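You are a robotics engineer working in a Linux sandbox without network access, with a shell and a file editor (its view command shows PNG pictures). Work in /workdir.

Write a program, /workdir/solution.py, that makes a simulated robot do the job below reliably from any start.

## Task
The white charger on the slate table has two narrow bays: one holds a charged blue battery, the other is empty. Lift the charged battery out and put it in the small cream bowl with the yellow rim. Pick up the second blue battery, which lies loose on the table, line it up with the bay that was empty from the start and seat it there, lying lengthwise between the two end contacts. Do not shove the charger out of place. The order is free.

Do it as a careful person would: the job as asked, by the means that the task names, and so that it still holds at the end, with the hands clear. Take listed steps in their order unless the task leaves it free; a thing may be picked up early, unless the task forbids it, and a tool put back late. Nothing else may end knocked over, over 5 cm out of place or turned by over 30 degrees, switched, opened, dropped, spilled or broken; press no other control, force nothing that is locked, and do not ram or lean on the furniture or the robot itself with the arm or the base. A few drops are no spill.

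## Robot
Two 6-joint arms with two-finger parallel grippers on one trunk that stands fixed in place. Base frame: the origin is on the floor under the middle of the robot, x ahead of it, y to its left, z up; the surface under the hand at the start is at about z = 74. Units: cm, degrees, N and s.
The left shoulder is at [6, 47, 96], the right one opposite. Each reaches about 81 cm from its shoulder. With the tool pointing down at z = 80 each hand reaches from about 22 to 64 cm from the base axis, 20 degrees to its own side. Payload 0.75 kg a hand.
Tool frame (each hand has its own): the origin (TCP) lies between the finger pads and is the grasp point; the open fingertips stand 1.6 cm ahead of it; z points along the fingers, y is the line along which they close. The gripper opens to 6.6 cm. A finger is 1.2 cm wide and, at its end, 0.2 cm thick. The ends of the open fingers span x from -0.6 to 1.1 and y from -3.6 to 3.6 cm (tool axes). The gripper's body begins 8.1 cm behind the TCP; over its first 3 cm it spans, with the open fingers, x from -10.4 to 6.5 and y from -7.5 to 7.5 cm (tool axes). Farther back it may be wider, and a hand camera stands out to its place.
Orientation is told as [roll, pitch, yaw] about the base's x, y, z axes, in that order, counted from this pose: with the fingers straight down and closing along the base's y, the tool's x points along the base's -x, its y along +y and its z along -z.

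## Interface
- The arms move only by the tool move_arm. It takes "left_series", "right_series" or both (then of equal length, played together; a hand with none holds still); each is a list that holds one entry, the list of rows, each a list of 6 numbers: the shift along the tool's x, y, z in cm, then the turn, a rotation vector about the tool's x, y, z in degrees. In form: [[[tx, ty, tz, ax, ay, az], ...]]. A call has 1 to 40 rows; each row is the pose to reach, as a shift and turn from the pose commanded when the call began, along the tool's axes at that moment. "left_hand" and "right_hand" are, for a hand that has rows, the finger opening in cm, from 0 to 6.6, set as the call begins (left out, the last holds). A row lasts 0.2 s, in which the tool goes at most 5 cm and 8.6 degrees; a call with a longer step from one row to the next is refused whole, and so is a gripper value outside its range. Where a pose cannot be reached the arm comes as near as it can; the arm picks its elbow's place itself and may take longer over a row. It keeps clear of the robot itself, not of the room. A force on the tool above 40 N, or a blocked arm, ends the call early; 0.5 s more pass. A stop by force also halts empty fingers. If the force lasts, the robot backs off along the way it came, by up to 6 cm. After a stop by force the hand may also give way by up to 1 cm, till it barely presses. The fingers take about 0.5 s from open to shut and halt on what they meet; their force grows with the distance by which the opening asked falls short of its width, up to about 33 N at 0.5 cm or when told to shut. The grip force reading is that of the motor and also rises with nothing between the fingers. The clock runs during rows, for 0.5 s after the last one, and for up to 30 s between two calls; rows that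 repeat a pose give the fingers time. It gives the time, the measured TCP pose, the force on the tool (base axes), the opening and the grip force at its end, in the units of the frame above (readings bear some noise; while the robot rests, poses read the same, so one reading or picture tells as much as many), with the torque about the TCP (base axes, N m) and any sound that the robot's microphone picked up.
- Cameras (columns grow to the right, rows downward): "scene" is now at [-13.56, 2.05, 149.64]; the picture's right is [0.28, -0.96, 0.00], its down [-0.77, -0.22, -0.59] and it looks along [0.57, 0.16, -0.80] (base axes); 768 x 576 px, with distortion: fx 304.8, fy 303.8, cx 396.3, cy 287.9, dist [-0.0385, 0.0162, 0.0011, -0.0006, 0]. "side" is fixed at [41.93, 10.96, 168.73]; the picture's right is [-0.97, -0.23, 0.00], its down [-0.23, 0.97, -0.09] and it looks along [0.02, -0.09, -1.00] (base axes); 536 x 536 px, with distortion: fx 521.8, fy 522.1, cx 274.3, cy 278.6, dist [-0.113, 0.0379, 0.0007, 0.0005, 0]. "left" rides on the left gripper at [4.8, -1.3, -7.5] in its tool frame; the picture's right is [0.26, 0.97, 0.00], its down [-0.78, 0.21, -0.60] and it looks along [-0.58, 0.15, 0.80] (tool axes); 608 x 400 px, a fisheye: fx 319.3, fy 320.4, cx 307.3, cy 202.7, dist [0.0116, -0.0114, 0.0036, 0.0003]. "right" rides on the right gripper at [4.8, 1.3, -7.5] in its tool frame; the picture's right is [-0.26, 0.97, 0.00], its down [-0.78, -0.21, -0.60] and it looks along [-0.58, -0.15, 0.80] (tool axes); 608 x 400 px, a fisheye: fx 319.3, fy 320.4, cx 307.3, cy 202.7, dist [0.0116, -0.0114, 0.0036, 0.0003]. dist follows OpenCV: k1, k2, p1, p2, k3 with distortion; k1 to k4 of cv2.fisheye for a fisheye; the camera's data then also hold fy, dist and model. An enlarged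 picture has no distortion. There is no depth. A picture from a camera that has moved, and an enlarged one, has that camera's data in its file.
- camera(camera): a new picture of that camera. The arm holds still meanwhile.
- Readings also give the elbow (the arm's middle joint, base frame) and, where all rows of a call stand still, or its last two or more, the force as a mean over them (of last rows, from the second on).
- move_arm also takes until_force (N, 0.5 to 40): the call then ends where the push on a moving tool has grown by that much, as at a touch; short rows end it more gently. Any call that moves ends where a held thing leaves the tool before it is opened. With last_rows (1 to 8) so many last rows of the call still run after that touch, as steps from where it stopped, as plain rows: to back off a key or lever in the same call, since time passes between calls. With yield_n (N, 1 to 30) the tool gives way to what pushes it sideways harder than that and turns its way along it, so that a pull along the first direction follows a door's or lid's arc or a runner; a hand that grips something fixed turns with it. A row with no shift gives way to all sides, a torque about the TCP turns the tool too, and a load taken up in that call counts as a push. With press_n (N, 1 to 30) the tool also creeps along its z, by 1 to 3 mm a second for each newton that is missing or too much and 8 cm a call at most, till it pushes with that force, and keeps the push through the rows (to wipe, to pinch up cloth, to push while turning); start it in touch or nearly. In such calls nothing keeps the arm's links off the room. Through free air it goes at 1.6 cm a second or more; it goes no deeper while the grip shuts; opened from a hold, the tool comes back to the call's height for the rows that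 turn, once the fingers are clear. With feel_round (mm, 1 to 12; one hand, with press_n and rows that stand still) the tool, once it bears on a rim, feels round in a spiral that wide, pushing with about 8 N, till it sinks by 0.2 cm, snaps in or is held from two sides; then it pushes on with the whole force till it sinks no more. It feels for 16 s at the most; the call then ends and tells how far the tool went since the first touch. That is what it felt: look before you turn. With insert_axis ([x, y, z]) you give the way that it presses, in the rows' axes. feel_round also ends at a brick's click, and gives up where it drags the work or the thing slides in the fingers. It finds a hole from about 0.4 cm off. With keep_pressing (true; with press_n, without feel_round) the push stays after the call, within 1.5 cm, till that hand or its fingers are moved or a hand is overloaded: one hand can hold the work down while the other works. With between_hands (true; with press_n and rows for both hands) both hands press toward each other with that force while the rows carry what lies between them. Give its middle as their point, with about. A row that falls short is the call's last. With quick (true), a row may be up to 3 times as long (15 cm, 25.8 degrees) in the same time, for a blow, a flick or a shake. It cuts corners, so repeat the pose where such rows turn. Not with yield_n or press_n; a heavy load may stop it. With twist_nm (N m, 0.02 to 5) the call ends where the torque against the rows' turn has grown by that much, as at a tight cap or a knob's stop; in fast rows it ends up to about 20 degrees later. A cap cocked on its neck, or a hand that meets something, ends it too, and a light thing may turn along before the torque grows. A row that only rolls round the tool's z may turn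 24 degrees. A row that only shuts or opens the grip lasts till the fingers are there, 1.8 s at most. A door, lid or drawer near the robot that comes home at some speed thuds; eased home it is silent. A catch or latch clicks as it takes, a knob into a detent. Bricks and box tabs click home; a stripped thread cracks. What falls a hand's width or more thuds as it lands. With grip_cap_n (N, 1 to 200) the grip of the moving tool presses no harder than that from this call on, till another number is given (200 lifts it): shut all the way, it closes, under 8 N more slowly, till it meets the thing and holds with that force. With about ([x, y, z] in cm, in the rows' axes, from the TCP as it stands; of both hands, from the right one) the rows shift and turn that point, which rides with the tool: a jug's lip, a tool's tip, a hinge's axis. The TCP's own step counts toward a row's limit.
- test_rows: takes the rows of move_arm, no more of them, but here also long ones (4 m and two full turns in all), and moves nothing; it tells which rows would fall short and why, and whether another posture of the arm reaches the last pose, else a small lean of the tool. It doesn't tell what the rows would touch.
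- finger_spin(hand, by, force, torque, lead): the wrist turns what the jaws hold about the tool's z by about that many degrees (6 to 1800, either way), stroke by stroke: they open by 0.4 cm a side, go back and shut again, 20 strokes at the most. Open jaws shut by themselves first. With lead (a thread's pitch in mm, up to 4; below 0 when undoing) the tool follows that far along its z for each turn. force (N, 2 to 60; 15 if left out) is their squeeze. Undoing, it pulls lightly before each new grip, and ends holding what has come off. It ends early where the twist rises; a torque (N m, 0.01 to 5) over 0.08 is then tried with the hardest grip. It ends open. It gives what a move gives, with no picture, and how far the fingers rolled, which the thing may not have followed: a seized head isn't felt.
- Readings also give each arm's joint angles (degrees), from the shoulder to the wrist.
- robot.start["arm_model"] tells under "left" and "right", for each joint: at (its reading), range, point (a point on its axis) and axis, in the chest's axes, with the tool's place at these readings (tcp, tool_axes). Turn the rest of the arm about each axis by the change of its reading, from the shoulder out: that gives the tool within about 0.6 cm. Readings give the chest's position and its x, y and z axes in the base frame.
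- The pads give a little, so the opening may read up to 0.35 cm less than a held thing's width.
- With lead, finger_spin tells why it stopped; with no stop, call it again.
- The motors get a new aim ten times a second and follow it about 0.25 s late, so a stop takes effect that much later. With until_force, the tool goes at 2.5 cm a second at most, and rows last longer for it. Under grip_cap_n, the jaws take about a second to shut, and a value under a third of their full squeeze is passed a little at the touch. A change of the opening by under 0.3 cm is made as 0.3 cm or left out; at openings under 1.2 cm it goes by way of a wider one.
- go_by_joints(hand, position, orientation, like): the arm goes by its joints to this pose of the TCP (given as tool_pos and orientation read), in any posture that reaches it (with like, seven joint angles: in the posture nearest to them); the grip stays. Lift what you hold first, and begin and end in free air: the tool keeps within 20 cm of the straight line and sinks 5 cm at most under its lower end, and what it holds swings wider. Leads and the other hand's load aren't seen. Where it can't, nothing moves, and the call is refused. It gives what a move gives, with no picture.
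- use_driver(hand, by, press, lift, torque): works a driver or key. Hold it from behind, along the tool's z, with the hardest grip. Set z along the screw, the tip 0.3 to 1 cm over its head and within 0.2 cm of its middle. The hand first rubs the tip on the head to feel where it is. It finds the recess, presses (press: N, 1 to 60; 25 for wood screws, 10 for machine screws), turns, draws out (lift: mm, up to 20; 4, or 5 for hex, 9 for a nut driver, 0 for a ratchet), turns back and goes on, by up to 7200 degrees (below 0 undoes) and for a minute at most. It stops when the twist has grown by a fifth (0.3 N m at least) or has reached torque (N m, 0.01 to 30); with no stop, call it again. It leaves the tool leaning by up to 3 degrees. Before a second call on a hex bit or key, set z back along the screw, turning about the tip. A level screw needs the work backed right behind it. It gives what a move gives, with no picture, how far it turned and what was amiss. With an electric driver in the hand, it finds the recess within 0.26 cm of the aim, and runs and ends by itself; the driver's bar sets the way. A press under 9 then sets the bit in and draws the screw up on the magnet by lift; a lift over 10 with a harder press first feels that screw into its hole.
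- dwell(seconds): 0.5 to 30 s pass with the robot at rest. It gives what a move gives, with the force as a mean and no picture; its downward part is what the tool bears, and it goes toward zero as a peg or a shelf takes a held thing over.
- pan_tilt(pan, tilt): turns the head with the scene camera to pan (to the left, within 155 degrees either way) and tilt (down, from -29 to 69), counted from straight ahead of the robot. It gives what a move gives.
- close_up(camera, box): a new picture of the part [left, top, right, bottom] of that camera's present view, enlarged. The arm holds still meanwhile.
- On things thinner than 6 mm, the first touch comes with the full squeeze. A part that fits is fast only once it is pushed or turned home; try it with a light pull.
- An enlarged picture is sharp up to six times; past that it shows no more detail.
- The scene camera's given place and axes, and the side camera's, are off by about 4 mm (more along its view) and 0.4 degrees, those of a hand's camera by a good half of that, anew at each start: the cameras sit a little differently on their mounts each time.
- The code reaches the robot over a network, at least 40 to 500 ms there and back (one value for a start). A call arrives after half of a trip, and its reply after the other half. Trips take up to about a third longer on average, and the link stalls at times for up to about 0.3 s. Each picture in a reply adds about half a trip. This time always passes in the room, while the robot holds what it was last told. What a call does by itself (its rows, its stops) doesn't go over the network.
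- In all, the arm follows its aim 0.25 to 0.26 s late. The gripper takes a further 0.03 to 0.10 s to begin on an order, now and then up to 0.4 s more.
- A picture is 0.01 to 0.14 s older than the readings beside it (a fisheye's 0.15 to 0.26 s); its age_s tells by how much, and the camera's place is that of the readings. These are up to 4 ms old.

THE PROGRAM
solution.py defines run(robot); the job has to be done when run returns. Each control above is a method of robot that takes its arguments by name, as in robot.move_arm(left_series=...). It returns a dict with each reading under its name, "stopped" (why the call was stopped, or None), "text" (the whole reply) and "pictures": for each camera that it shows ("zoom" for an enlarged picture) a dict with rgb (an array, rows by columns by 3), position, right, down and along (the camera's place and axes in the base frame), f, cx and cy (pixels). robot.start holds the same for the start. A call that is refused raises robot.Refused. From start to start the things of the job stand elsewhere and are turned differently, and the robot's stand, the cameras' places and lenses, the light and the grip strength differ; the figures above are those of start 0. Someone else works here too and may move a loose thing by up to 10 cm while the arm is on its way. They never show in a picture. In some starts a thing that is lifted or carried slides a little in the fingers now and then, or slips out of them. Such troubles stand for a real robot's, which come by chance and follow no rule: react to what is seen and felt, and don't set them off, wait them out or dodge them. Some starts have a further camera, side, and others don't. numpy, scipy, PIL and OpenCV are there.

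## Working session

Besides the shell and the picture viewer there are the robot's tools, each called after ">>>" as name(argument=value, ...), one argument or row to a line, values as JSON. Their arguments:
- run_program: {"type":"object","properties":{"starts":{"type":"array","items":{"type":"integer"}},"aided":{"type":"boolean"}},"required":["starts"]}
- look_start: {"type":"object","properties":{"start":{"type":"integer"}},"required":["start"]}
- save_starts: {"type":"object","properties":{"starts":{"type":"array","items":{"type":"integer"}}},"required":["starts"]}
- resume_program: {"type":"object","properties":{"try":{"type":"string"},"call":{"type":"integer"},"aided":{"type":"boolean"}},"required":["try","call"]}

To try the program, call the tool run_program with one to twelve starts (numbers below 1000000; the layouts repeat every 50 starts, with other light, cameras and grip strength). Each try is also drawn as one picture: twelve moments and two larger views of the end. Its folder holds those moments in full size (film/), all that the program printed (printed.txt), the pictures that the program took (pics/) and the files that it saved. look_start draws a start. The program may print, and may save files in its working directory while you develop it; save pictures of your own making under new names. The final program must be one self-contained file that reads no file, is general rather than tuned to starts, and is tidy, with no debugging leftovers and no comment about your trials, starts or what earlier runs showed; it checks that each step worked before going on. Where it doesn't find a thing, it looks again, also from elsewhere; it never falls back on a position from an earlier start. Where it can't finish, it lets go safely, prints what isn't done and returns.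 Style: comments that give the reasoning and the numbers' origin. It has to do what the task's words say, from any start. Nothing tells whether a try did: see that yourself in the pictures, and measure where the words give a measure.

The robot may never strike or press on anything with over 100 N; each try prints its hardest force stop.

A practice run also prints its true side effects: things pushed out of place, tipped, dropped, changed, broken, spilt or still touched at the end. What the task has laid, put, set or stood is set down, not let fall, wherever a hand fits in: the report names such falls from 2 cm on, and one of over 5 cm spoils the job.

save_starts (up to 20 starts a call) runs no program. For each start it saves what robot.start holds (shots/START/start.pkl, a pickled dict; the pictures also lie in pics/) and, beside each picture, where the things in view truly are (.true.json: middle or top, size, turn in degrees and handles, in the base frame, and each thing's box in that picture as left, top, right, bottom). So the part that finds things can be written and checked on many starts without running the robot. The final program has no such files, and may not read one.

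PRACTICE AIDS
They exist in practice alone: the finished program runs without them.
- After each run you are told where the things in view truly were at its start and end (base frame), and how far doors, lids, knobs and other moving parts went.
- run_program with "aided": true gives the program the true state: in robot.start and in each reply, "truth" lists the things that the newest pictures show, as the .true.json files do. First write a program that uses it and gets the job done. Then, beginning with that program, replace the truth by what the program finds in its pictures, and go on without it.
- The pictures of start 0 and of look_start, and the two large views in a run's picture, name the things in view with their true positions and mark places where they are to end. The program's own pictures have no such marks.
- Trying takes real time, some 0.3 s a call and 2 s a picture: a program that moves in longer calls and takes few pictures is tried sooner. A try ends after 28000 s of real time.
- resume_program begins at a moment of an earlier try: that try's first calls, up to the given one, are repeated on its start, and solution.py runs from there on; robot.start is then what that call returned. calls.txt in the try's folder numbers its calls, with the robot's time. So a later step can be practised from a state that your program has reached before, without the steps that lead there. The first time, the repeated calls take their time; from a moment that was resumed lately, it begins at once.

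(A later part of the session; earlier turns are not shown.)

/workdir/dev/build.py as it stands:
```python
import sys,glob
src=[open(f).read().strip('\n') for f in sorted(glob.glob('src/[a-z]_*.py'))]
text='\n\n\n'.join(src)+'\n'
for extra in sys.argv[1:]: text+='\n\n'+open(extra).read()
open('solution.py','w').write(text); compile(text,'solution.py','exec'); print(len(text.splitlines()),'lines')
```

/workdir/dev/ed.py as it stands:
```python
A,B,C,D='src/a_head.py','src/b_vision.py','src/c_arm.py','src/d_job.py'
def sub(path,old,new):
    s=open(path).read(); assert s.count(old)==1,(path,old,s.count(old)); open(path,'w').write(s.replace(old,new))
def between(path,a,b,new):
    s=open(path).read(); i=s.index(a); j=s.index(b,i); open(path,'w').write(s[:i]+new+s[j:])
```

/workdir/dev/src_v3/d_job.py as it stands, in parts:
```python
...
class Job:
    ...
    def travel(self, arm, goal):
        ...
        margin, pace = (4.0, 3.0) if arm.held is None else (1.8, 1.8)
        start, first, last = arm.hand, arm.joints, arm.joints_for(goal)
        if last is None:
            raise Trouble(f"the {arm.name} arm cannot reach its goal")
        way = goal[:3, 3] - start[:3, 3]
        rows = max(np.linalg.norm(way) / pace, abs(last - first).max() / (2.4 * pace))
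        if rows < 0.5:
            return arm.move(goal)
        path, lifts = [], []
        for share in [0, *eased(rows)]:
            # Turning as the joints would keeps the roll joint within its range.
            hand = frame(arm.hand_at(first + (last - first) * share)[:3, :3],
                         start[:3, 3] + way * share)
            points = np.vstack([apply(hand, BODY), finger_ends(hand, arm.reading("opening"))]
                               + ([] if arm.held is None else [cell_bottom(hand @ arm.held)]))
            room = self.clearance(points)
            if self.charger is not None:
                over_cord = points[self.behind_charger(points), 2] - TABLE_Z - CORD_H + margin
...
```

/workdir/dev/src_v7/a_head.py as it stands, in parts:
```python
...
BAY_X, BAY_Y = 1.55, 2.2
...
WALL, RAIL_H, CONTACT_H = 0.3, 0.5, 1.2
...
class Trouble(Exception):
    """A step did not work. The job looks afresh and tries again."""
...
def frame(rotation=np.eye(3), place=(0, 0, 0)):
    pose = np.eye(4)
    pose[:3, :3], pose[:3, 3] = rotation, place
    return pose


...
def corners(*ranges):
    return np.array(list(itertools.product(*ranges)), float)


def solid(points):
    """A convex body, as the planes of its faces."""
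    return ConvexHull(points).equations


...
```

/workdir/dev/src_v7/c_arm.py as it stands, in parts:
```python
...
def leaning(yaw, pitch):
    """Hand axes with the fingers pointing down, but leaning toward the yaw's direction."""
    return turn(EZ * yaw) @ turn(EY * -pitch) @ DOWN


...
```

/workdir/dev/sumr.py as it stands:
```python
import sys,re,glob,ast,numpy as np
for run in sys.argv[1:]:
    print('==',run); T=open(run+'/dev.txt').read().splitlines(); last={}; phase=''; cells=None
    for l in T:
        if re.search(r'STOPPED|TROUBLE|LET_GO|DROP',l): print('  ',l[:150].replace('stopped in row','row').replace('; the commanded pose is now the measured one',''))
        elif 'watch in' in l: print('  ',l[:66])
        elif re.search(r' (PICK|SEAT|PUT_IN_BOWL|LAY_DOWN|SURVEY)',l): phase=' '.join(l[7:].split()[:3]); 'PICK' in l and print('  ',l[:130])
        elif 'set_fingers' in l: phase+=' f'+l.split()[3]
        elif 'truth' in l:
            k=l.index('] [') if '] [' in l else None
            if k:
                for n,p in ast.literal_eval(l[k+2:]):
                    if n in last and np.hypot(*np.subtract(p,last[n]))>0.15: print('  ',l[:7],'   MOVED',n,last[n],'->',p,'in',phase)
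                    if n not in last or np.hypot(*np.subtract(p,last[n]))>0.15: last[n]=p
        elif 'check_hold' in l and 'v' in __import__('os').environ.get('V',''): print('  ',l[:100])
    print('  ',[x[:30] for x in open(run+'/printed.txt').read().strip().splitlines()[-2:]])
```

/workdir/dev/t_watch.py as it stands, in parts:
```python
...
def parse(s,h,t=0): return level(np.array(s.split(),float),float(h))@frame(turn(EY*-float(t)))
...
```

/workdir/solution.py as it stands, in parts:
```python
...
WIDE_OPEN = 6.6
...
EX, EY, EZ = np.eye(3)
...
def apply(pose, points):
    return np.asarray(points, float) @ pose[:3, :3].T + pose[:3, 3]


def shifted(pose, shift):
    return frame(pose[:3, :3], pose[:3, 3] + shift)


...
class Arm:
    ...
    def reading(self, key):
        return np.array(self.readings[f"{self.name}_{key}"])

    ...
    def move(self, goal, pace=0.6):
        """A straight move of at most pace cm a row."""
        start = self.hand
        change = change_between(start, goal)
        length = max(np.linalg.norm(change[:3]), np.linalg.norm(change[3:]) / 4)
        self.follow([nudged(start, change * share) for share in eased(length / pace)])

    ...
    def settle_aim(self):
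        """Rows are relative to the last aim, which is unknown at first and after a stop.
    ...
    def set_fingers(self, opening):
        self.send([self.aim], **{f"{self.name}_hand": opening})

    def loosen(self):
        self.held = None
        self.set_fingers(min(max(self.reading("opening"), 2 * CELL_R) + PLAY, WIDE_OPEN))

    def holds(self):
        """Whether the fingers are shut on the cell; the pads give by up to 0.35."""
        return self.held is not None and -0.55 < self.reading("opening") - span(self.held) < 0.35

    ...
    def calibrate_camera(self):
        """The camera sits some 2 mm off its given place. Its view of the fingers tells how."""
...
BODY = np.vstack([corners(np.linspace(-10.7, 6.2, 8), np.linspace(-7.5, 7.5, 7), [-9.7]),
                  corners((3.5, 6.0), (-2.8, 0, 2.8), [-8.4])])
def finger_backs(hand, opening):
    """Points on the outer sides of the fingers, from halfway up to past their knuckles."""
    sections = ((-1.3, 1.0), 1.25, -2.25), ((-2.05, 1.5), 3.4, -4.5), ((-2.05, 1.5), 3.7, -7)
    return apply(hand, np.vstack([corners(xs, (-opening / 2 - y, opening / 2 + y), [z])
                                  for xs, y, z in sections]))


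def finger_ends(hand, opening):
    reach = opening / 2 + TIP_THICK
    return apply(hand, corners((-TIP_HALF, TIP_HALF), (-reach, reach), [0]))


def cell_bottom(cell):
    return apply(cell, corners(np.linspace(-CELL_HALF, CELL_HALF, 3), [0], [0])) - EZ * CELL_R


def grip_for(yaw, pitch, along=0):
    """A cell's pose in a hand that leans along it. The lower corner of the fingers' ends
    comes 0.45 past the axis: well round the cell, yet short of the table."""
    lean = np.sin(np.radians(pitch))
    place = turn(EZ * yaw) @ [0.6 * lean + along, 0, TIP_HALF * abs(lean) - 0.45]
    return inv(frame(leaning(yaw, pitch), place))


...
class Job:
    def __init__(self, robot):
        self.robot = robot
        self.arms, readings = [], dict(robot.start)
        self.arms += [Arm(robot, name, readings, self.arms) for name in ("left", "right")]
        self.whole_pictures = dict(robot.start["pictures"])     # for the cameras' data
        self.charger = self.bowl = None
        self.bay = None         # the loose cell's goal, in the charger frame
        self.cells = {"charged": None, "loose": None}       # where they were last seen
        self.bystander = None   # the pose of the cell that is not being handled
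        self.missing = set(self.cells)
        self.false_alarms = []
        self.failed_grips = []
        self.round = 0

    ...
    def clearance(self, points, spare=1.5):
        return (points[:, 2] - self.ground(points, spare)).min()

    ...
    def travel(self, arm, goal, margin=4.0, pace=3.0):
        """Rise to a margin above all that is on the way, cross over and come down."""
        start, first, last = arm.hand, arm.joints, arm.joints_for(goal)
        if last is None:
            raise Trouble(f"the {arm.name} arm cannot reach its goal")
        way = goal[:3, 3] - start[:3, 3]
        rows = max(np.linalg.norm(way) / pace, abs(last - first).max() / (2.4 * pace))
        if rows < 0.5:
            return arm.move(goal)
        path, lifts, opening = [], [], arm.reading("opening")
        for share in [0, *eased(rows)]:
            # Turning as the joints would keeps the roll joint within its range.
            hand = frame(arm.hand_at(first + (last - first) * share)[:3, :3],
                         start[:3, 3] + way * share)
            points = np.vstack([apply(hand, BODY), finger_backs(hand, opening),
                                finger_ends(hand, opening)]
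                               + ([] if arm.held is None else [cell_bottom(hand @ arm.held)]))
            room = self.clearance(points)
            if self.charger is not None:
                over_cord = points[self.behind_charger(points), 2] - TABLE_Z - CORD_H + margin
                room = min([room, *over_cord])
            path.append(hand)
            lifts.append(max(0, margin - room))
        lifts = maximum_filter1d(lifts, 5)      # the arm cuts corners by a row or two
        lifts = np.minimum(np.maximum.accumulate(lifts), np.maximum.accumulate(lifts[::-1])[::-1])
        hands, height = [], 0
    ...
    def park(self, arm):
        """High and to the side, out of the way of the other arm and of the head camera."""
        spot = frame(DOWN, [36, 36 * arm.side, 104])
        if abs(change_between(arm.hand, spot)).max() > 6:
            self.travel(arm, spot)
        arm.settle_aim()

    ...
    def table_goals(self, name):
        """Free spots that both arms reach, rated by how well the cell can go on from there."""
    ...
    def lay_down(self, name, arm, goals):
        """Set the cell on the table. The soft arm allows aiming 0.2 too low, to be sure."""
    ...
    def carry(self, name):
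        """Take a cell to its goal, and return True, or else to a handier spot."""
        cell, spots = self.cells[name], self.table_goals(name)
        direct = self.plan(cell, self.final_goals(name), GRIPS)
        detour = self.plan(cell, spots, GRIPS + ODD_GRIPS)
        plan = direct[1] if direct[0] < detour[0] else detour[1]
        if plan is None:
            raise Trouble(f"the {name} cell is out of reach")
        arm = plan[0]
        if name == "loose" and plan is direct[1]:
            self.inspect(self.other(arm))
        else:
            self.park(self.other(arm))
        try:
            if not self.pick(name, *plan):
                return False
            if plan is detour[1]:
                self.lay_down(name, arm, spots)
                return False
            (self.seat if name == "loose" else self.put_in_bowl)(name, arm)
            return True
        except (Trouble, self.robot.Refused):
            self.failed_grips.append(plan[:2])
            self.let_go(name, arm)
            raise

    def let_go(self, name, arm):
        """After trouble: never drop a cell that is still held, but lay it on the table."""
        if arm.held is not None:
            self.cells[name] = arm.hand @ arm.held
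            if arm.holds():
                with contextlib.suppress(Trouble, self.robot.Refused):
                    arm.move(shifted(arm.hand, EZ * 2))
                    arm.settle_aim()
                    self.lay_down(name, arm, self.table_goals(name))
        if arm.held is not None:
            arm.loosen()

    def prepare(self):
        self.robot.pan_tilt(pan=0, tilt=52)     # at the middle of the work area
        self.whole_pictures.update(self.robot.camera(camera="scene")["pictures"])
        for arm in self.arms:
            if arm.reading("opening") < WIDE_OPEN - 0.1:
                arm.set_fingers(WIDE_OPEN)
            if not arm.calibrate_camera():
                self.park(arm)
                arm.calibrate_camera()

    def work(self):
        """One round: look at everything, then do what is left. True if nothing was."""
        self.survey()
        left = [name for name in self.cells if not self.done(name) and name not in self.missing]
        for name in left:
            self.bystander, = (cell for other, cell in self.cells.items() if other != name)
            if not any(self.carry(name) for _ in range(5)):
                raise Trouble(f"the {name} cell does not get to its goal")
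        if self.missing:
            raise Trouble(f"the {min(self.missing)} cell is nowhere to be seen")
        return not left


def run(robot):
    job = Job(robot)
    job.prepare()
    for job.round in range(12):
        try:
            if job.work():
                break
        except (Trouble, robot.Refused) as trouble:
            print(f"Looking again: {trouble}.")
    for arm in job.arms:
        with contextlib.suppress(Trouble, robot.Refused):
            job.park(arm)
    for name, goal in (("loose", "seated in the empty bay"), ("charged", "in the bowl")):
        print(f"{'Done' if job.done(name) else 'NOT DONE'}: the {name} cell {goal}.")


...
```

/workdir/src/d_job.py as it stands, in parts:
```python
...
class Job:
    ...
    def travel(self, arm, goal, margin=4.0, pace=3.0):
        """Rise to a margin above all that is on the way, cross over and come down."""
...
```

>>> run_program(
  starts=[124,125,126,127,128,129,130,131,132,133,134,135],
  aided=true,
)

```text
start 124: the program ran to its end; ended at 230 s after 98 calls; force stops 0; side effects: none; picture: runs/023_start124/film.png
truly, at the start (base frame, cm): rechargeable cell middle [51.2, -7.1, 76.7], turned -90.0 degrees; small mixing bowl middle [35.9, 19.1, 76.8], turned 114.0 degrees; rechargeable cell middle [59.2, -22.2, 74.7], turned -138.0 degrees; left charger bay top [51.2, -2.8, 76.0], turned -90.0 degrees; cell charger middle [49.6, -5.0, 75.6], turned -90.0 degrees; cell charger cord middle [62.6, -3.5, 77.2]; cell charger plug middle [73.0, -5.0, 76.1], turned -90.0 degrees
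truly, at the end (base frame, cm): rechargeable cell middle [35.8, 19.0, 75.2], turned -30.0 degrees; small mixing bowl middle [35.9, 19.1, 76.8], turned 114.0 degrees; rechargeable cell middle [51.1, -2.8, 76.7], turned -91.0 degrees; left charger bay top [51.2, -2.8, 76.0], turned -90.0 degrees
Done: the loose cell seated in the empty bay.
Done: the charged cell in the bowl.

start 125: the program ran to its end; ended at 264 s after 128 calls; force stops 0; side effects: none; picture: runs/023_start125/film.png
truly, at the start (base frame, cm): rechargeable cell middle [51.3, -2.1, 76.7], turned -90.0 degrees; small mixing bowl middle [45.3, 20.5, 76.8], turned -51.0 degrees; rechargeable cell middle [39.0, -16.0, 74.7], turned -69.0 degrees; left charger bay top [51.2, 2.2, 76.0], turned -90.0 degrees; cell charger middle [49.7, 0.0, 75.6], turned -90.0 degrees; cell charger cord middle [62.6, 1.6, 77.2]; cell charger plug middle [73.0, 0.0, 76.1], turned -90.0 degrees
truly, at the end (base frame, cm): rechargeable cell middle [45.1, 20.6, 75.2], turned -89.0 degrees; small mixing bowl middle [45.3, 20.5, 76.8], turned -51.0 degrees; rechargeable cell middle [51.2, 2.5, 76.7], turned -90.0 degrees; left charger bay top [51.2, 2.3, 76.0], turned -90.0 degrees
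Done: the loose cell seated in the empty bay.
Done: the charged cell in the bowl.

start 126: the program ran to its end; ended at 236 s after 103 calls; force stops 0; side effects: none; picture: runs/023_start126/film.png
truly, at the start (base frame, cm): rechargeable cell middle [46.3, -7.1, 76.7], turned -90.0 degrees; small mixing bowl middle [33.7, 20.6, 76.8], turned 61.0 degrees; rechargeable cell middle [30.6, -10.2, 74.7], turned -166.0 degrees; left charger bay top [46.2, -2.8, 76.0], turned -90.0 degrees; cell charger middle [44.7, -5.0, 75.6], turned -90.0 degrees; cell charger cord middle [57.6, -3.4, 77.2]; cell charger plug middle [68.0, -5.0, 76.1], turned -90.0 degrees
truly, at the end (base frame, cm): rechargeable cell middle [33.5, 20.5, 75.2], turned 51.0 degrees; small mixing bowl middle [33.7, 20.6, 76.8], turned 61.0 degrees; rechargeable cell middle [46.0, -3.0, 76.7], turned -90.0 degrees; left charger bay top [46.2, -2.8, 76.0], turned -90.0 degrees; cell charger middle [44.7, -5.0, 75.6], turned -90.0 degrees
Done: the loose cell seated in the empty bay.
Done: the charged cell in the bowl.

start 127: the program ran to its end; ended at 221 s after 98 calls; force stops 0; side effects: none; picture: runs/023_start127/film.png
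truly, at the start (base frame, cm): rechargeable cell middle [46.3, -7.1, 76.7], turned -90.0 degrees; small mixing bowl middle [42.7, 15.7, 76.8], turned 138.0 degrees; rechargeable cell middle [47.9, -22.0, 74.7], turned 141.0 degrees; left charger bay top [46.2, -2.8, 76.0], turned -90.0 degrees; cell charger middle [44.7, -5.0, 75.6], turned -90.0 degrees; cell charger cord middle [57.6, -3.4, 77.2]; cell charger plug middle [68.0, -5.0, 76.1], turned -90.0 degrees
truly, at the end (base frame, cm): rechargeable cell middle [34.0, 14.9, 75.2], turned -70.0 degrees; small mixing bowl middle [34.0, 14.8, 76.8], turned 139.0 degrees; rechargeable cell middle [46.2, -3.0, 76.7], turned -90.0 degrees; left charger bay top [46.2, -2.8, 76.0], turned -90.0 degrees; cell charger middle [44.7, -5.0, 75.6], turned -90.0 degrees
Done: the loose cell seated in the empty bay.
Done: the charged cell in the bowl.

start 128: the program ran to its end; ended at 237 s after 106 calls; force stops 0; side effects: none; picture: runs/023_start128/film.png
truly, at the start (base frame, cm): rechargeable cell middle [51.2, -7.1, 76.7], turned -90.0 degrees; small mixing bowl middle [41.0, 21.6, 76.8], turned -32.0 degrees; rechargeable cell middle [60.0, -20.4, 74.7], turned 2.0 degrees; left charger bay top [51.2, -2.8, 76.0], turned -90.0 degrees; cell charger middle [49.6, -5.0, 75.6], turned -90.0 degrees; cell charger cord middle [62.6, -3.5, 77.2]
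truly, at the end (base frame, cm): rechargeable cell middle [40.9, 21.7, 75.2], turned -90.0 degrees; small mixing bowl middle [41.0, 21.6, 76.8], turned -32.0 degrees; rechargeable cell middle [51.2, -2.9, 76.7], turned -89.0 degrees; left charger bay top [51.2, -2.8, 76.0], turned -90.0 degrees
Done: the loose cell seated in the empty bay.
Done: the charged cell in the bowl.

start 129: the program ran to its end; ended at 215 s after 100 calls; force stops 0; side effects: none; picture: runs/023_start129/film.png
truly, at the start (base frame, cm): rechargeable cell middle [46.2, -7.1, 76.7], turned -90.0 degrees; small mixing bowl middle [34.9, 19.0, 76.8], turned 35.0 degrees; rechargeable cell middle [38.8, -22.5, 74.7], turned 161.0 degrees; left charger bay top [46.2, -2.8, 76.0], turned -90.0 degrees; cell charger middle [44.6, -5.0, 75.6], turned -90.0 degrees; cell charger cord middle [57.6, -3.4, 77.2]; cell charger plug middle [68.0, -5.0, 76.1], turned -90.0 degrees
truly, at the end (base frame, cm): rechargeable cell middle [34.9, 19.2, 75.2], turned -50.0 degrees; small mixing bowl middle [34.9, 19.0, 76.8], turned 35.0 degrees; rechargeable cell middle [46.2, -3.0, 76.7], turned -90.0 degrees; left charger bay top [46.2, -2.8, 76.0], turned -90.0 degrees; cell charger middle [44.6, -5.0, 75.6], turned -90.0 degrees
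Done: the loose cell seated in the empty bay.
Done: the charged cell in the bowl.

start 130: the program ran to its end; ended at 255 s after 109 calls; force stops 0; side effects: none; picture: runs/023_start130/film.png
truly, at the start (base frame, cm): rechargeable cell middle [51.2, -7.1, 76.7], turned -90.0 degrees; small mixing bowl middle [40.0, 23.3, 76.8], turned -1.0 degrees; rechargeable cell middle [33.5, -23.8, 74.7], turned -124.0 degrees; left charger bay top [51.2, -2.8, 76.0], turned -90.0 degrees; cell charger middle [49.6, -5.0, 75.6], turned -90.0 degrees; cell charger cord middle [62.6, -3.5, 77.2]
truly, at the end (base frame, cm): rechargeable cell middle [39.9, 23.5, 75.2], turned 91.0 degrees; small mixing bowl middle [40.0, 23.3, 76.8], turned -1.0 degrees; rechargeable cell middle [51.4, -2.9, 76.7], turned -90.0 degrees; left charger bay top [51.2, -2.8, 76.0], turned -90.0 degrees
Looking again: the cell is not where it was expected.
Done: the loose cell seated in the empty bay.
Done: the charged cell in the bowl.

start 131: the program ran to its end; ended at 233 s after 102 calls; force stops 0; side effects: none; picture: runs/023_start131/film.png
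truly, at the start (base frame, cm): rechargeable cell middle [46.2, -7.1, 76.7], turned -90.0 degrees; small mixing bowl middle [43.9, 10.4, 76.8], turned 100.0 degrees; rechargeable cell middle [44.4, -19.4, 74.7], turned 27.0 degrees; left charger bay top [46.2, -2.8, 76.0], turned -90.0 degrees; cell charger middle [44.6, -5.0, 75.6], turned -90.0 degrees; cell charger cord middle [57.6, -3.4, 77.2]; cell charger plug middle [68.0, -5.0, 76.1], turned -90.0 degrees
truly, at the end (base frame, cm): rechargeable cell middle [43.9, 10.5, 75.2], turned -90.0 degrees; small mixing bowl middle [43.9, 10.4, 76.8], turned 100.0 degrees; rechargeable cell middle [46.4, -2.7, 76.7], turned -89.0 degrees; left charger bay top [46.2, -2.8, 76.0], turned -90.0 degrees; cell charger middle [44.7, -5.0, 75.6], turned -90.0 degrees
Done: the loose cell seated in the empty bay.
Done: the charged cell in the bowl.

start 132: the program ran to its end; ended at 207 s after 93 calls; force stops 0; side effects: none; picture: runs/023_start132/film.png
truly, at the start (base frame, cm): rechargeable cell middle [46.2, -12.1, 76.7], turned -90.0 degrees; small mixing bowl middle [43.2, 17.0, 76.8], turned 92.0 degrees; rechargeable cell middle [32.7, -17.3, 74.7], turned 150.0 degrees; left charger bay top [46.2, -7.8, 76.0], turned -90.0 degrees; cell charger middle [44.6, -10.0, 75.6], turned -90.0 degrees; cell charger cord middle [57.6, -8.4, 77.2]; cell charger plug middle [68.0, -10.0, 76.1], turned -90.0 degrees
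truly, at the end (base frame, cm): rechargeable cell middle [42.8, 17.0, 75.2], turned -90.0 degrees; small mixing bowl middle [43.2, 17.0, 76.8], turned 92.0 degrees; rechargeable cell middle [46.2, -7.8, 76.7], turned -89.0 degrees; left charger bay top [46.2, -7.8, 76.0], turned -90.0 degrees; cell charger middle [44.6, -10.0, 75.6], turned -90.0 degrees
Done: the loose cell seated in the empty bay.
Done: the charged cell in the bowl.

start 133: the program ran to its end; ended at 231 s after 104 calls; force stops 0; side effects: none; picture: runs/023_start133/film.png
truly, at the start (base frame, cm): rechargeable cell middle [46.3, -7.1, 76.7], turned -90.0 degrees; small mixing bowl middle [40.1, 21.4, 76.8], turned -45.0 degrees; rechargeable cell middle [31.6, -24.1, 74.7], turned 125.0 degrees; left charger bay top [46.2, -2.8, 76.0], turned -90.0 degrees; cell charger middle [44.7, -5.0, 75.6], turned -90.0 degrees; cell charger cord middle [57.6, -3.4, 77.2]; cell charger plug middle [68.0, -5.0, 76.1], turned -90.0 degrees
truly, at the end (base frame, cm): rechargeable cell middle [40.1, 21.4, 75.2], turned -31.0 degrees; small mixing bowl middle [40.1, 21.4, 76.8], turned -45.0 degrees; rechargeable cell middle [46.4, -2.7, 76.7], turned -89.0 degrees; left charger bay top [46.2, -2.8, 76.0], turned -90.0 degrees; cell charger middle [44.7, -5.0, 75.6], turned -90.0 degrees
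Done: the loose cell seated in the empty bay.
Done: the charged cell in the bowl.

start 134: the program ran to its end; ended at 222 s after 99 calls; force stops 0; side effects: none; picture: runs/023_start134/film.png
truly, at the start (base frame, cm): rechargeable cell middle [46.3, -2.1, 76.7], turned -90.0 degrees; small mixing bowl middle [47.4, 20.2, 76.8], turned 89.0 degrees; rechargeable cell middle [40.1, -16.8, 74.7], turned -165.0 degrees; left charger bay top [46.2, 2.2, 76.0], turned -90.0 degrees; cell charger middle [44.7, 0.0, 75.6], turned -90.0 degrees; cell charger cord middle [57.6, 1.6, 77.2]; cell charger plug middle [68.0, 0.0, 76.1], turned -90.0 degrees
truly, at the end (base frame, cm): rechargeable cell middle [47.6, 19.9, 75.2], turned -91.0 degrees; small mixing bowl middle [47.4, 20.2, 76.8], turned 89.0 degrees; rechargeable cell middle [46.2, 2.1, 76.7], turned -91.0 degrees; left charger bay top [46.2, 2.2, 76.0], turned -90.0 degrees
Done: the loose cell seated in the empty bay.
Done: the charged cell in the bowl.

start 135: the program ran to its end; ended at 224 s after 96 calls; force stops 0; side effects: none; picture: runs/023_start135/film.png
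truly, at the start (base frame, cm): rechargeable cell middle [51.2, -12.1, 76.7], turned -90.0 degrees; small mixing bowl middle [53.5, 14.8, 76.8], turned -78.0 degrees; rechargeable cell middle [41.2, -25.0, 74.7], turned -33.0 degrees; left charger bay top [51.2, -7.8, 76.0], turned -90.0 degrees; cell charger middle [49.6, -10.0, 75.6], turned -90.0 degrees; cell charger cord middle [62.6, -8.5, 77.2]; cell charger plug middle [73.0, -10.0, 76.1], turned -90.0 degrees
truly, at the end (base frame, cm): rechargeable cell middle [53.4, 15.0, 75.2], turned -130.0 degrees; small mixing bowl middle [53.5, 14.8, 76.8], turned -78.0 degrees; rechargeable cell middle [51.4, -7.8, 76.7], turned -90.0 degrees; left charger bay top [51.2, -7.8, 76.0], turned -90.0 degrees; cell charger middle [49.6, -10.0, 75.6], turned -90.0 degrees
Done: the loose cell seated in the empty bay.
Done: the charged cell in the bowl.
```

```bash
cd /workdir; python3 dev/sumr.py runs/023_* | grep -v "watch in" | cut -c1-150; grep -n -A32 "PUT_IN_BOWL" runs/023_start127/dev.txt | cut -c1-190
```

```text
== runs/023_start124
     35.5 PICK charged right [-0.91  0.00  0.42] pitch 25 roll 0 at [51.34 -6.91 76.59] h0.4 t0.0
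     87.3 PICK charged left [-1.00  0.00  0.09] pitch 5 roll 0 at [ 29.88   0.15  74.42] h-1.0 t-0.0
    140.4 PICK loose right [-0.87  0.00  0.50] pitch 30 roll 5 at [ 59.38 -22.29  74.72] h-52.0 t0.0
   ['Done: the loose cell seated in', 'Done: the charged cell in the ']
== runs/023_start125
     34.0 PICK charged right [-0.87  0.00  0.50] pitch 30 roll 2 at [52.38 -1.64 76.61] h0.1 t-0.0
     86.3 PICK charged left [-1.00  0.00  0.09] pitch 5 roll 0 at [ 30.06   0.10  74.55] h-0.8 t0.0
    134.9 PICK loose right [-1.00  0.00  0.09] pitch 5 roll 0 at [ 40.13 -15.43  74.72] h16.0 t0.0
    182.4 PICK loose left [-0.87  0.00  0.50] pitch 30 roll 0 at [ 30.03   0.12  74.54] h-0.0 t0.0
   ['Done: the loose cell seated in', 'Done: the charged cell in the ']
== runs/023_start126
     35.3 PICK charged right [-0.97  0.00  0.26] pitch 15 roll 0 at [46.36 -7.17 76.63] h-0.2 t-0.2
     84.7 PICK charged left [ 1.00 -0.00 -0.09] pitch 5 roll 0 at [30.02 -0.02 74.42] h0.2 t0.0
    143.9 PICK loose right [-0.91  0.00  0.42] pitch 25 roll -5 at [ 30.56 -10.24  74.72] h-76.0 t0.0
   ['Done: the loose cell seated in', 'Done: the charged cell in the ']
== runs/023_start127
     33.9 PICK charged right [-0.98  0.00  0.17] pitch 10 roll 0 at [46.23 -7.06 76.63] h0.1 t-0.1
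     83.5 PICK charged left [-1.00  0.00  0.09] pitch 5 roll 0 at [29.82 -0.06 74.45] h0.5 t0.0
     91.1     MOVED bowl [42.7, 15.7] -> [34.0, 14.8] in PICK charged left f2.23
     91.1 PICK charged left [-1.00  0.00  0.09] pitch 5 roll 0 at [ 29.58   0.08  74.42] h0.2 t0.0
    138.5 PICK loose right [-0.97  0.00  0.26] pitch 15 roll -5 at [ 47.79 -22.16  74.72] h-124.0 t0.0
   ['Done: the loose cell seated in', 'Done: the charged cell in the ']
== runs/023_start128
     33.9 PICK charged right [-0.91  0.00  0.42] pitch 25 roll 0 at [51.71 -7.13 76.63] h0.5 t-0.3
     83.2 PICK charged left [-1.00  0.00  0.09] pitch 5 roll 0 at [ 29.91   0.07  74.30] h0.1 t0.0
    132.4 PICK loose right [-0.87  0.00  0.50] pitch 30 roll -10 at [ 60.35 -20.20  74.72] h96.0 t0.0
   ['Done: the loose cell seated in', 'Done: the charged cell in the ']
== runs/023_start129
     33.7 PICK charged right [-0.97  0.00  0.26] pitch 15 roll 0 at [45.51 -7.65 76.63] h0.2 t-0.2
     83.2 PICK charged left [-1.00  0.00  0.09] pitch 5 roll 0 at [ 30.05   0.16  74.55] h0.2 t0.0
    132.5 PICK loose right [-0.91  0.00  0.42] pitch 25 roll -5 at [ 38.00 -23.12  74.72] h-108.0 t0.0
   ['Done: the loose cell seated in', 'Done: the charged cell in the ']
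== runs/023_start130
     33.4 PICK charged right [-0.91  0.00  0.42] pitch 25 roll 0 at [51.56 -7.95 76.63] h-0.4 t-0.4
     82.1 PICK charged left [-1.00  0.00  0.09] pitch 5 roll 0 at [30.00 -0.07 74.56] h-0.8 t0.0
     93.6 LET_GO charged left
     93.6 TROUBLE Trouble('the cell is not where it was expected')
    122.6 PICK charged left [-1.00  0.00  0.00] pitch 0 roll 0 at [ 37.11   5.01  74.72] h0.0 t0.0
    169.8 PICK loose right [-0.87  0.00  0.50] pitch 30 roll 0 at [ 33.77 -24.81  74.72] h-36.0 t0.0
   ['Done: the loose cell seated in', 'Done: the charged cell in the ']
== runs/023_start131
     35.3 PICK charged right [-0.97  0.00  0.26] pitch 15 roll 0 at [46.14 -6.63 76.63] h0.1 t-0.4
     85.0 PICK charged left [-1.00  0.00  0.09] pitch 5 roll 0 at [ 30.06   0.00  74.55] h-0.0 t0.0
    138.8 PICK loose right [-0.91  0.00  0.42] pitch 25 roll 0 at [ 43.89 -18.70  74.72] h112.0 t0.0
   ['Done: the loose cell seated in', 'Done: the charged cell in the ']
== runs/023_start132
     34.1 PICK charged right [-0.98  0.00  0.17] pitch 10 roll 0 at [ 46.32 -12.22  76.62] h0.4 t0.0
     81.5 PICK charged left [-1.00  0.00  0.09] pitch 5 roll 0 at [ 30.00   0.01  74.45] h-0.2 t0.0
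    127.1 PICK loose right [-0.98  0.00  0.17] pitch 10 roll -5 at [ 32.51 -17.43  74.72] h-116.0 t0.0
   ['Done: the loose cell seated in', 'Done: the charged cell in the ']
== runs/023_start133
     33.6 PICK charged right [-0.98  0.00  0.17] pitch 10 roll 0 at [47.29 -6.65 76.62] h1.2 t0.4
     79.7 PICK charged left [-1.00  0.00  0.09] pitch 5 roll 0 at [ 29.94   0.12  74.41] h-0.6 t0.0
    128.3 PICK loose right [-0.97  0.00  0.26] pitch 15 roll 10 at [ 32.22 -24.06  74.72] h-148.0 t0.0
   ['Done: the loose cell seated in', 'Done: the charged cell in the ']
== runs/023_start134
     34.4 PICK charged right [-0.87  0.00  0.50] pitch 30 roll 0 at [47.35 -1.78 76.63] h0.6 t-0.3
     80.7 PICK charged left [-1.00  0.00  0.09] pitch 5 roll 0 at [ 30.09   0.27  74.46] h0.0 t0.0
    139.1 PICK loose right [-0.87  0.00  0.50] pitch 30 roll 0 at [ 41.20 -16.52  74.72] h-76.0 t0.0
   ['Done: the loose cell seated in', 'Done: the charged cell in the ']
== runs/023_start135
     34.7 PICK charged right [-0.97  0.00  0.26] pitch 15 roll 0 at [ 51.80 -11.23  76.63] h-0.0 t0.0
     86.0 PICK charged left [-0.98  0.00  0.17] pitch 10 roll 0 at [ 30.08   0.03  74.55] h-0.7 t0.0
    133.4 PICK loose right [-0.94  0.00  0.34] pitch 20 roll 5 at [ 41.63 -23.99  74.72] h56.0 t0.0
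   ['Done: the loose cell seated in', 'Done: the charged cell in the ']
153: 110.8 PUT_IN_BOWL charged left
154- 115.6   travel left to [ 33.33  15.28  81.93] err [ 0.25 -0.15  0.07 -0.13 -0.39  0.05] q [ 53  24 102  -9  52  77] 
155- 115.6       truth [([33.6, 15.0, 82.5], -70.0, 9), ([47.9, -22.0, 74.7], 141.0, 0)] [('bowl', [34.0, 14.8]), ('rger', [44.7, -5.0])]
156- 115.6     fit#56 cell 77/98 [ 33.49  15.09  82.40] h20.3 t0.1 moved [-0.01 -0.01  0.02 -0.08  0.22  0.25]
157- 115.6     fit#56 cell 77/98 [ 33.49  15.09  82.40] h20.3 t0.1 moved [-0.01 -0.01  0.02  1.99 -5.38  0.29]
158- 115.6   check_hold held [ 0.07 -0.00 -0.41] axis [-1.00 -0.00  0.09] open 1.26 
159- 115.6     bowl#56 [ 33.75  15.00  74.00] h0.0 t0.0
160- 118.1   travel left to [ 33.85  15.04  78.92] err [-0.04 -0.06 -0.13  0.01 -0.02  0.19] q [ 52  28 102 -10  48  77] 
161- 118.1       truth [([33.8, 14.8, 79.3], -70.0, 8), ([47.9, -22.0, 74.7], 141.0, 0)] [('bowl', [34.0, 14.8]), ('rger', [44.7, -5.0])]
162- 118.1     fit#58 cell 77/98 [ 33.72  14.94  79.18] h20.2 t0.1 moved [ 0.00  0.00 -0.01  0.02 -0.04 -0.03]
163- 118.1     fit#58 cell 77/98 [ 33.72  14.94  79.18] h20.2 t0.1 moved [ 0.00  0.00 -0.01  0.02 -0.04 -0.03]
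164- 118.1   check_hold held [ 0.06 -0.00 -0.40] axis [-1.00 -0.00  0.09] open 1.26 
165- 118.1     bowl#58 [ 33.75  15.00  74.00] h0.0 t0.0
166- 121.9   travel left to [ 33.84  15.04  74.92] err [ 0.22  0.01 -0.01 -0.05 -0.15  0.18] q [ 52  33 103 -10  42  78] 
167- 122.9   set_fingers left 2.23 -> 2.27 F 0.0 
168- 126.9   inch left SW err [-0.18  0.01 -0.00 -0.23  0.08 -0.24] dz -0.00 F [ 5.10 -7.30 -8.80] 
169- 126.9       truth [([34.0, 14.9, 75.2], -70.0, 10), ([47.9, -22.0, 74.7], 141.0, 0)] [('bowl', [34.0, 14.8]), ('rger', [44.7, -5.0])]
170- 126.9     cells#62 ['[ 35.00  15.43  75.30] h-156.0 t0.0 L0.94']
171- 126.9     fit#62 cell 51/98 [ 35.05  15.36  75.25] h-159.8 t0.0 moved [ 0.05 -0.08 -0.05 -0.00  0.00 -3.79]
172- 126.9     fit#62 cell 51/98 [ 35.06  15.36  75.24] h-159.9 t0.0 moved [ 0.06 -0.07 -0.06 -0.00  0.00  1.14]
173- 126.9     fit#62 cell 93/98 [ 33.94  14.95  75.07] h20.1 t-0.0 moved [ 0.17 -0.06 -0.23 -0.00  0.01  1.07]
174- 126.9 CARRY loose
175- 126.9   plan cost 1.7 right grip axis [-0.97  0.00  0.26] pitch 15 roll -5 
176- 126.9   plan cost 3.3 right grip axis [ 0.98 -0.00 -0.17] pitch 10 roll 0 
177- 138.5   travel left to [ 46.51   8.66  90.63] err [ 0.16  0.13 -0.10  0.00 -0.24  0.09] q [ 35  31  79  30  55 -70] 
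178- 138.5       truth [([34.0, 14.9, 75.2], -70.0, 10), ([47.9, -22.0, 74.7], 141.0, 0)] [('bowl', [34.0, 14.8]), ('rger', [44.7, -5.0])]
179- 138.5     fit#64 charger 196/197 [44.61 -4.99 76.01] h0.2 t0.1 moved [-0.02 -0.01  0.01 -0.07 -0.09 -0.03]
180- 138.5   correct left by [ 0.02  0.01 -0.01  0.07  0.09  0.03] off [-0.52 -0.09 -0.05  2.78  0.42 -0.49] shift [ 0.31  0.63  0.01] 
181- 138.5 PICK loose right [-0.97  0.00  0.26] pitch 15 roll -5 at [ 47.79 -22.16  74.72] h-124.0 t0.0
182- 139.6   set_fingers right 2.23 -> 2.24 F 0.1 
183- 146.9   travel right to [ 48.97 -21.27  80.17] err [-0.02  0.02 -0.05 -0.09 -0.14  0.04] q [ 31  50  58  -1  87 156] 
184- 146.9       truth [([34.0, 14.9, 75.2], -70.0, 10), ([47.9, -22.0, 74.7], 141.0, 0)] [('bowl', [34.0, 14.8]), ('rger', [44.7, -5.0])]
185- 146.9     cells#67 ['[ 47.98 -21.54  74.72] h-124.0 t0.0 L0.96']
```

```bash
cd /workdir; cat > /tmp/e.py <<'E'
exec(open('dev/ed.py').read())
sub(D,'''def grip_for(yaw, pitch, along=0):''','''def extremes(arm, hand):
    """The points of the gripper and its load that would meet something first."""
    opening = arm.reading("opening")
    load = [] if arm.held is None else [cell_bottom(hand @ arm.held)]
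    return np.vstack([apply(hand, BODY), finger_backs(hand, opening),
                      finger_ends(hand, opening), *load])


def grip_for(yaw, pitch, along=0):''')
sub(D,'''        path, lifts, opening = [], [], arm.reading("opening")
''','''        path, lifts = [], []
''')
sub(D,'''            points = np.vstack([apply(hand, BODY), finger_backs(hand, opening),
                                finger_ends(hand, opening)]
                               + ([] if arm.held is None else [cell_bottom(hand @ arm.held)]))
''','''            points = extremes(arm, hand)
''')
between(D,'''    def let_go(self, name, arm):''','''    def work(self):''','''    def let_go(self, name, arm):
        """After trouble: never drop a cell that is still held. Lay it on a free spot of the
        table or, failing that, on whatever is right below it."""
        if arm.holds():
            with contextlib.suppress(*self.setbacks):
                arm.move(shifted(arm.hand, EZ * 2))
                arm.settle_aim()
                self.lay_down(name, arm, self.table_goals(name))
        if arm.holds():
            with contextlib.suppress(*self.setbacks):
                room = self.clearance(extremes(arm, arm.hand), spare=0.3)
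                arm.move(shifted(arm.hand, EZ * -max(room, 0)), pace=0.4)
        if arm.held is not None:
            self.cells[name] = arm.hand @ arm.held
            arm.loosen()

    # -- the whole job
    def prepare(self):
        self.robot.pan_tilt(pan=0, tilt=52)     # at the middle of the work area
        self.whole_pictures.update(self.robot.camera(camera="scene")["pictures"])
        for arm in self.arms:
            with contextlib.suppress(*self.setbacks):   # at worst, the given place serves
                if arm.reading("opening") < WIDE_OPEN - 0.1:
                    arm.set_fingers(WIDE_OPEN)
                if not arm.calibrate_camera():
                    self.park(arm)                      # for another background
                    arm.calibrate_camera()

''')
sub(D,'''        except (Trouble, self.robot.Refused):
''','''        except self.setbacks:
''')
sub(D,'''        self.robot = robot
        self.arms, readings''','''        self.robot = robot
        self.setbacks = Trouble, robot.Refused
        self.arms, readings''')
sub(D,'''        except (Trouble, robot.Refused) as trouble:''','''        except job.setbacks as trouble:''')
sub(D,'''        with contextlib.suppress(Trouble, robot.Refused):
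            job.park(arm)''','''        with contextlib.suppress(*job.setbacks):
            job.park(arm)''')
sub(D,'''        self.missing = set(self.cells)
        self.false_alarms = []
        self.failed_grips = []
''','''        self.missing = set(self.cells)      # the cells that the last survey did not find
        self.false_alarms = []  # spots where a closer look showed no cell
        self.failed_grips = []  # as (arm, grip); others are preferred from then on
''')
sub(D,'''    for job.round in range(12):
''','''    for job.round in range(12):     # one to do the job, one to check it, the rest for mishaps
''')
E
python3 /tmp/e.py; python3 dev/build.py; awk 'length>100{print FILENAME": "FNR": "length}' solution.py; python3 -m pyflakes solution.py 2>&1 | head; python3 - <<'E'
import ast,re
s=open('/workdir/solution.py').read(); t=ast.parse(s)
names=[n.name for n in ast.walk(t) if isinstance(n,(ast.FunctionDef,ast.ClassDef))]
for n in t.body:
    if isinstance(n,ast.Assign):
        for x in ast.walk(n.targets[0]):
            if isinstance(x,ast.Name): names.append(x.id)
    if isinstance(n,(ast.Import,ast.ImportFrom)): names+=[a.asname or a.name for a in n.names]
print('used once:',[n for n in names if len(re.findall(r'\b'+n+r'\b',s))<2])
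print([l for l in s.splitlines() if re.search(r'truth|open\(|\bstart \d|trial|\brun \d|debug|TODO',l)])
E
```

```text
1553 lines
solution.py: 365: 104
solution.py: 374: 104
solution.py: 375: 105
solution.py: 1138: 101
python3.13: No module named pyflakes
used once: ['run']
[]
```

```bash
cd /workdir; for n in 365 374 375 1138; do sed -n "${n}p" solution.py; done; cat dev/drop.py
```

```text
        solids += [solid(apply(hand, np.vstack(part))) for part in ((tip, root), (root, knuckle, base))]
        boxes += [corners(BAY_X + s * (half_x + wall), (y - half_y, y + half_y), (0, CONTACT_H + 0.05)),
                  corners((BAY_X - half_x, BAY_X + half_x), y + s * (half_y + wall), (0, RAIL_H + 0.05))]
            for x, y, yaw in ((22, 26, 0), (24, 6, 0), (40, 14, -40), (48, 28, -20), (40, 22, -130)):
# ---- development only: drop cells on purpose along their real way, to practise recovery ----
_travel=Job.travel; _drops={'charged':3,'loose':3}
def travel(job,arm,goal,margin=4.0,pace=3.0):
    if not hasattr(job,'rng'): job.rng=np.random.default_rng(int(abs(np.sum(job.robot.start['left_tool_pos'])*1000)))
    name='loose' if job.bystander is job.cells['charged'] else 'charged'
    if margin==0.9 and _drops[name]:
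        _drops[name]-=1; share=job.rng.uniform(0.05,0.8)
        if job.on_charger((goal@arm.held)[:3,3]): share=1-share
        _travel(job,arm,nudged(arm.hand,change_between(arm.hand,goal)*share),margin,pace)
        p=inv(job.charger)@arm.hand@arm.held; arm.set_fingers(2.4); job.robot.dwell(seconds=1)
        raise Trouble(f'DROP of {name} at {p[:3,3].round(1)} yaw {heading(p[:3,0]):.0f}')
    _travel(job,arm,goal,margin,pace)
Job.travel=travel
```

```bash
cd /workdir; cat > /tmp/e.py <<'E'
exec(open('dev/ed.py').read())
sub(B,'''        solids += [solid(apply(hand, np.vstack(part))) for part in ((tip, root), (root, knuckle, base))]
''','''        solids += [solid(apply(hand, np.vstack(part)))
                   for part in ((tip, root), (root, knuckle, base))]
''')
sub(B,'''        boxes += [corners(BAY_X + s * (half_x + wall), (y - half_y, y + half_y), (0, CONTACT_H + 0.05)),
                  corners((BAY_X - half_x, BAY_X + half_x), y + s * (half_y + wall), (0, RAIL_H + 0.05))]
''','''        xs, ys = (BAY_X - half_x, BAY_X + half_x), (y - half_y, y + half_y)
        boxes += [corners(BAY_X + s * (half_x + wall), ys, (0, CONTACT_H + 0.05)),
                  corners(xs, y + s * (half_y + wall), (0, RAIL_H + 0.05))]
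''')
sub(D,'''        for arm in self.arms:
            for x, y, yaw in ((22, 26, 0), (24, 6, 0), (40, 14, -40), (48, 28, -20), (40, 22, -130)):
                self.travel(arm, frame(leaning(yaw * arm.side, 0), [x + 6, y * arm.side, 94]))
''','''        # Between them, these posts (x, y, yaw) cover one arm's half of the work area.
        posts = (28, 26, 0), (30, 6, 0), (46, 14, -40), (54, 28, -20), (46, 22, -130)
        for arm in self.arms:
            for x, y, yaw in posts:
                self.travel(arm, frame(leaning(yaw * arm.side, 0), [x, y * arm.side, 94]))
''')
E
python3 /tmp/e.py; cat > dev/giveup.py <<'E'
# ---- development only: make set-downs fail on purpose, to practise the last resort ----
_left={'lay_down':3,'put_in_bowl':1}
def _failing(name):
    old=getattr(Job,name)
    def new(job,*a):
        if _left[name] and (name=='put_in_bowl' or _left[name]>1 or not _left['put_in_bowl']):
            _left[name]-=1; raise Trouble('DROP forced in '+name)
        return old(job,*a)
    setattr(Job,name,new)
for _n in _left: _failing(_n)
E
python3 dev/build.py dev/trace.py dev/giveup.py
```

```text
1646 lines
```

>>> run_program(
  starts=[136,137,138,139],
  aided=true,
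)

```text
start 136: the program ran to its end; ended at 388 s after 166 calls; force stops 0; side effects: none; picture: runs/024_start136/film.png
truly, at the start (base frame, cm): rechargeable cell middle [51.3, -2.1, 76.7], turned -90.0 degrees; small mixing bowl middle [35.2, 16.3, 76.8], turned 180.0 degrees; rechargeable cell middle [34.9, -20.0, 74.7], turned 154.0 degrees; left charger bay top [51.2, 2.2, 76.0], turned -90.0 degrees; cell charger middle [49.7, 0.0, 75.6], turned -90.0 degrees; cell charger cord middle [62.6, 1.6, 77.2]; cell charger plug middle [73.0, 0.0, 76.1], turned -90.0 degrees
truly, at the end (base frame, cm): rechargeable cell middle [34.9, 16.9, 75.2], turned -70.0 degrees; small mixing bowl middle [35.2, 16.3, 76.8], turned 180.0 degrees; rechargeable cell middle [51.1, 2.1, 76.7], turned -90.0 degrees; left charger bay top [51.2, 2.3, 76.0], turned -90.0 degrees
Looking again: DROP forced in lay_down.
Looking again: DROP forced in put_in_bowl.
Done: the loose cell seated in the empty bay.
Done: the charged cell in the bowl.

start 137: the program ran to its end; ended at 397 s after 144 calls; force stops 0; side effects: none; picture: runs/024_start137/film.png
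truly, at the start (base frame, cm): rechargeable cell middle [46.2, -7.1, 76.7], turned -90.0 degrees; small mixing bowl middle [44.5, 20.9, 76.8], turned 24.0 degrees; rechargeable cell middle [26.7, -21.5, 74.7], turned 73.0 degrees; left charger bay top [46.2, -2.8, 76.0], turned -90.0 degrees; cell charger middle [44.6, -5.0, 75.6], turned -90.0 degrees; cell charger cord middle [57.6, -3.4, 77.2]; cell charger plug middle [68.0, -5.0, 76.1], turned -90.0 degrees
truly, at the end (base frame, cm): rechargeable cell middle [44.7, 21.0, 75.2], turned -67.0 degrees; small mixing bowl middle [44.5, 20.9, 76.8], turned 24.0 degrees; rechargeable cell middle [46.1, -2.8, 76.7], turned -90.0 degrees; left charger bay top [46.2, -2.7, 76.0], turned -90.0 degrees; cell charger middle [44.7, -4.9, 75.6], turned -90.0 degrees
Looking again: DROP forced in lay_down.
Looking again: DROP forced in put_in_bowl.
Done: the loose cell seated in the empty bay.
Done: the charged cell in the bowl.

start 138: the program ran to its end; ended at 302 s after 108 calls; force stops 0; side effects: none; picture: runs/024_start138/film.png
truly, at the start (base frame, cm): rechargeable cell middle [51.2, -12.1, 76.7], turned -90.0 degrees; small mixing bowl middle [34.8, 4.9, 76.8], turned 6.0 degrees; rechargeable cell middle [40.7, -30.7, 74.7], turned 146.0 degrees; left charger bay top [51.2, -7.8, 76.0], turned -90.0 degrees; cell charger middle [49.6, -10.0, 75.6], turned -90.0 degrees; cell charger cord middle [62.6, -8.5, 77.2]
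truly, at the end (base frame, cm): rechargeable cell middle [34.2, 4.1, 75.2], turned -10.0 degrees; small mixing bowl middle [34.8, 4.9, 76.8], turned 6.0 degrees; rechargeable cell middle [51.2, -7.7, 76.7], turned -89.0 degrees; left charger bay top [51.2, -7.7, 76.0], turned -90.0 degrees; cell charger middle [49.7, -9.9, 75.6], turned -90.0 degrees
Looking again: DROP forced in put_in_bowl.
Done: the loose cell seated in the empty bay.
Done: the charged cell in the bowl.

start 139: the program ran to its end; ended at 481 s after 190 calls; force stops 0; side effects: none; picture: runs/024_start139/film.png
truly, at the start (base frame, cm): rechargeable cell middle [46.3, -7.1, 76.7], turned -90.0 degrees; small mixing bowl middle [33.0, 12.3, 76.8], turned -160.0 degrees; rechargeable cell middle [48.0, -28.7, 74.7], turned 89.0 degrees; left charger bay top [46.2, -2.8, 76.0], turned -90.0 degrees; cell charger middle [44.7, -5.0, 75.6], turned -90.0 degrees; cell charger cord middle [57.6, -3.4, 77.2]; cell charger plug middle [68.0, -5.0, 76.1], turned -90.0 degrees
truly, at the end (base frame, cm): rechargeable cell middle [33.7, 13.7, 75.2], turned 110.0 degrees; small mixing bowl middle [33.8, 13.7, 76.8], turned -159.0 degrees; rechargeable cell middle [46.2, -2.6, 76.7], turned -90.0 degrees; left charger bay top [46.2, -2.7, 76.0], turned -90.0 degrees
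Looking again: DROP forced in lay_down.
Looking again: DROP forced in put_in_bowl.
Done: the loose cell seated in the empty bay.
Done: the charged cell in the bowl.
```

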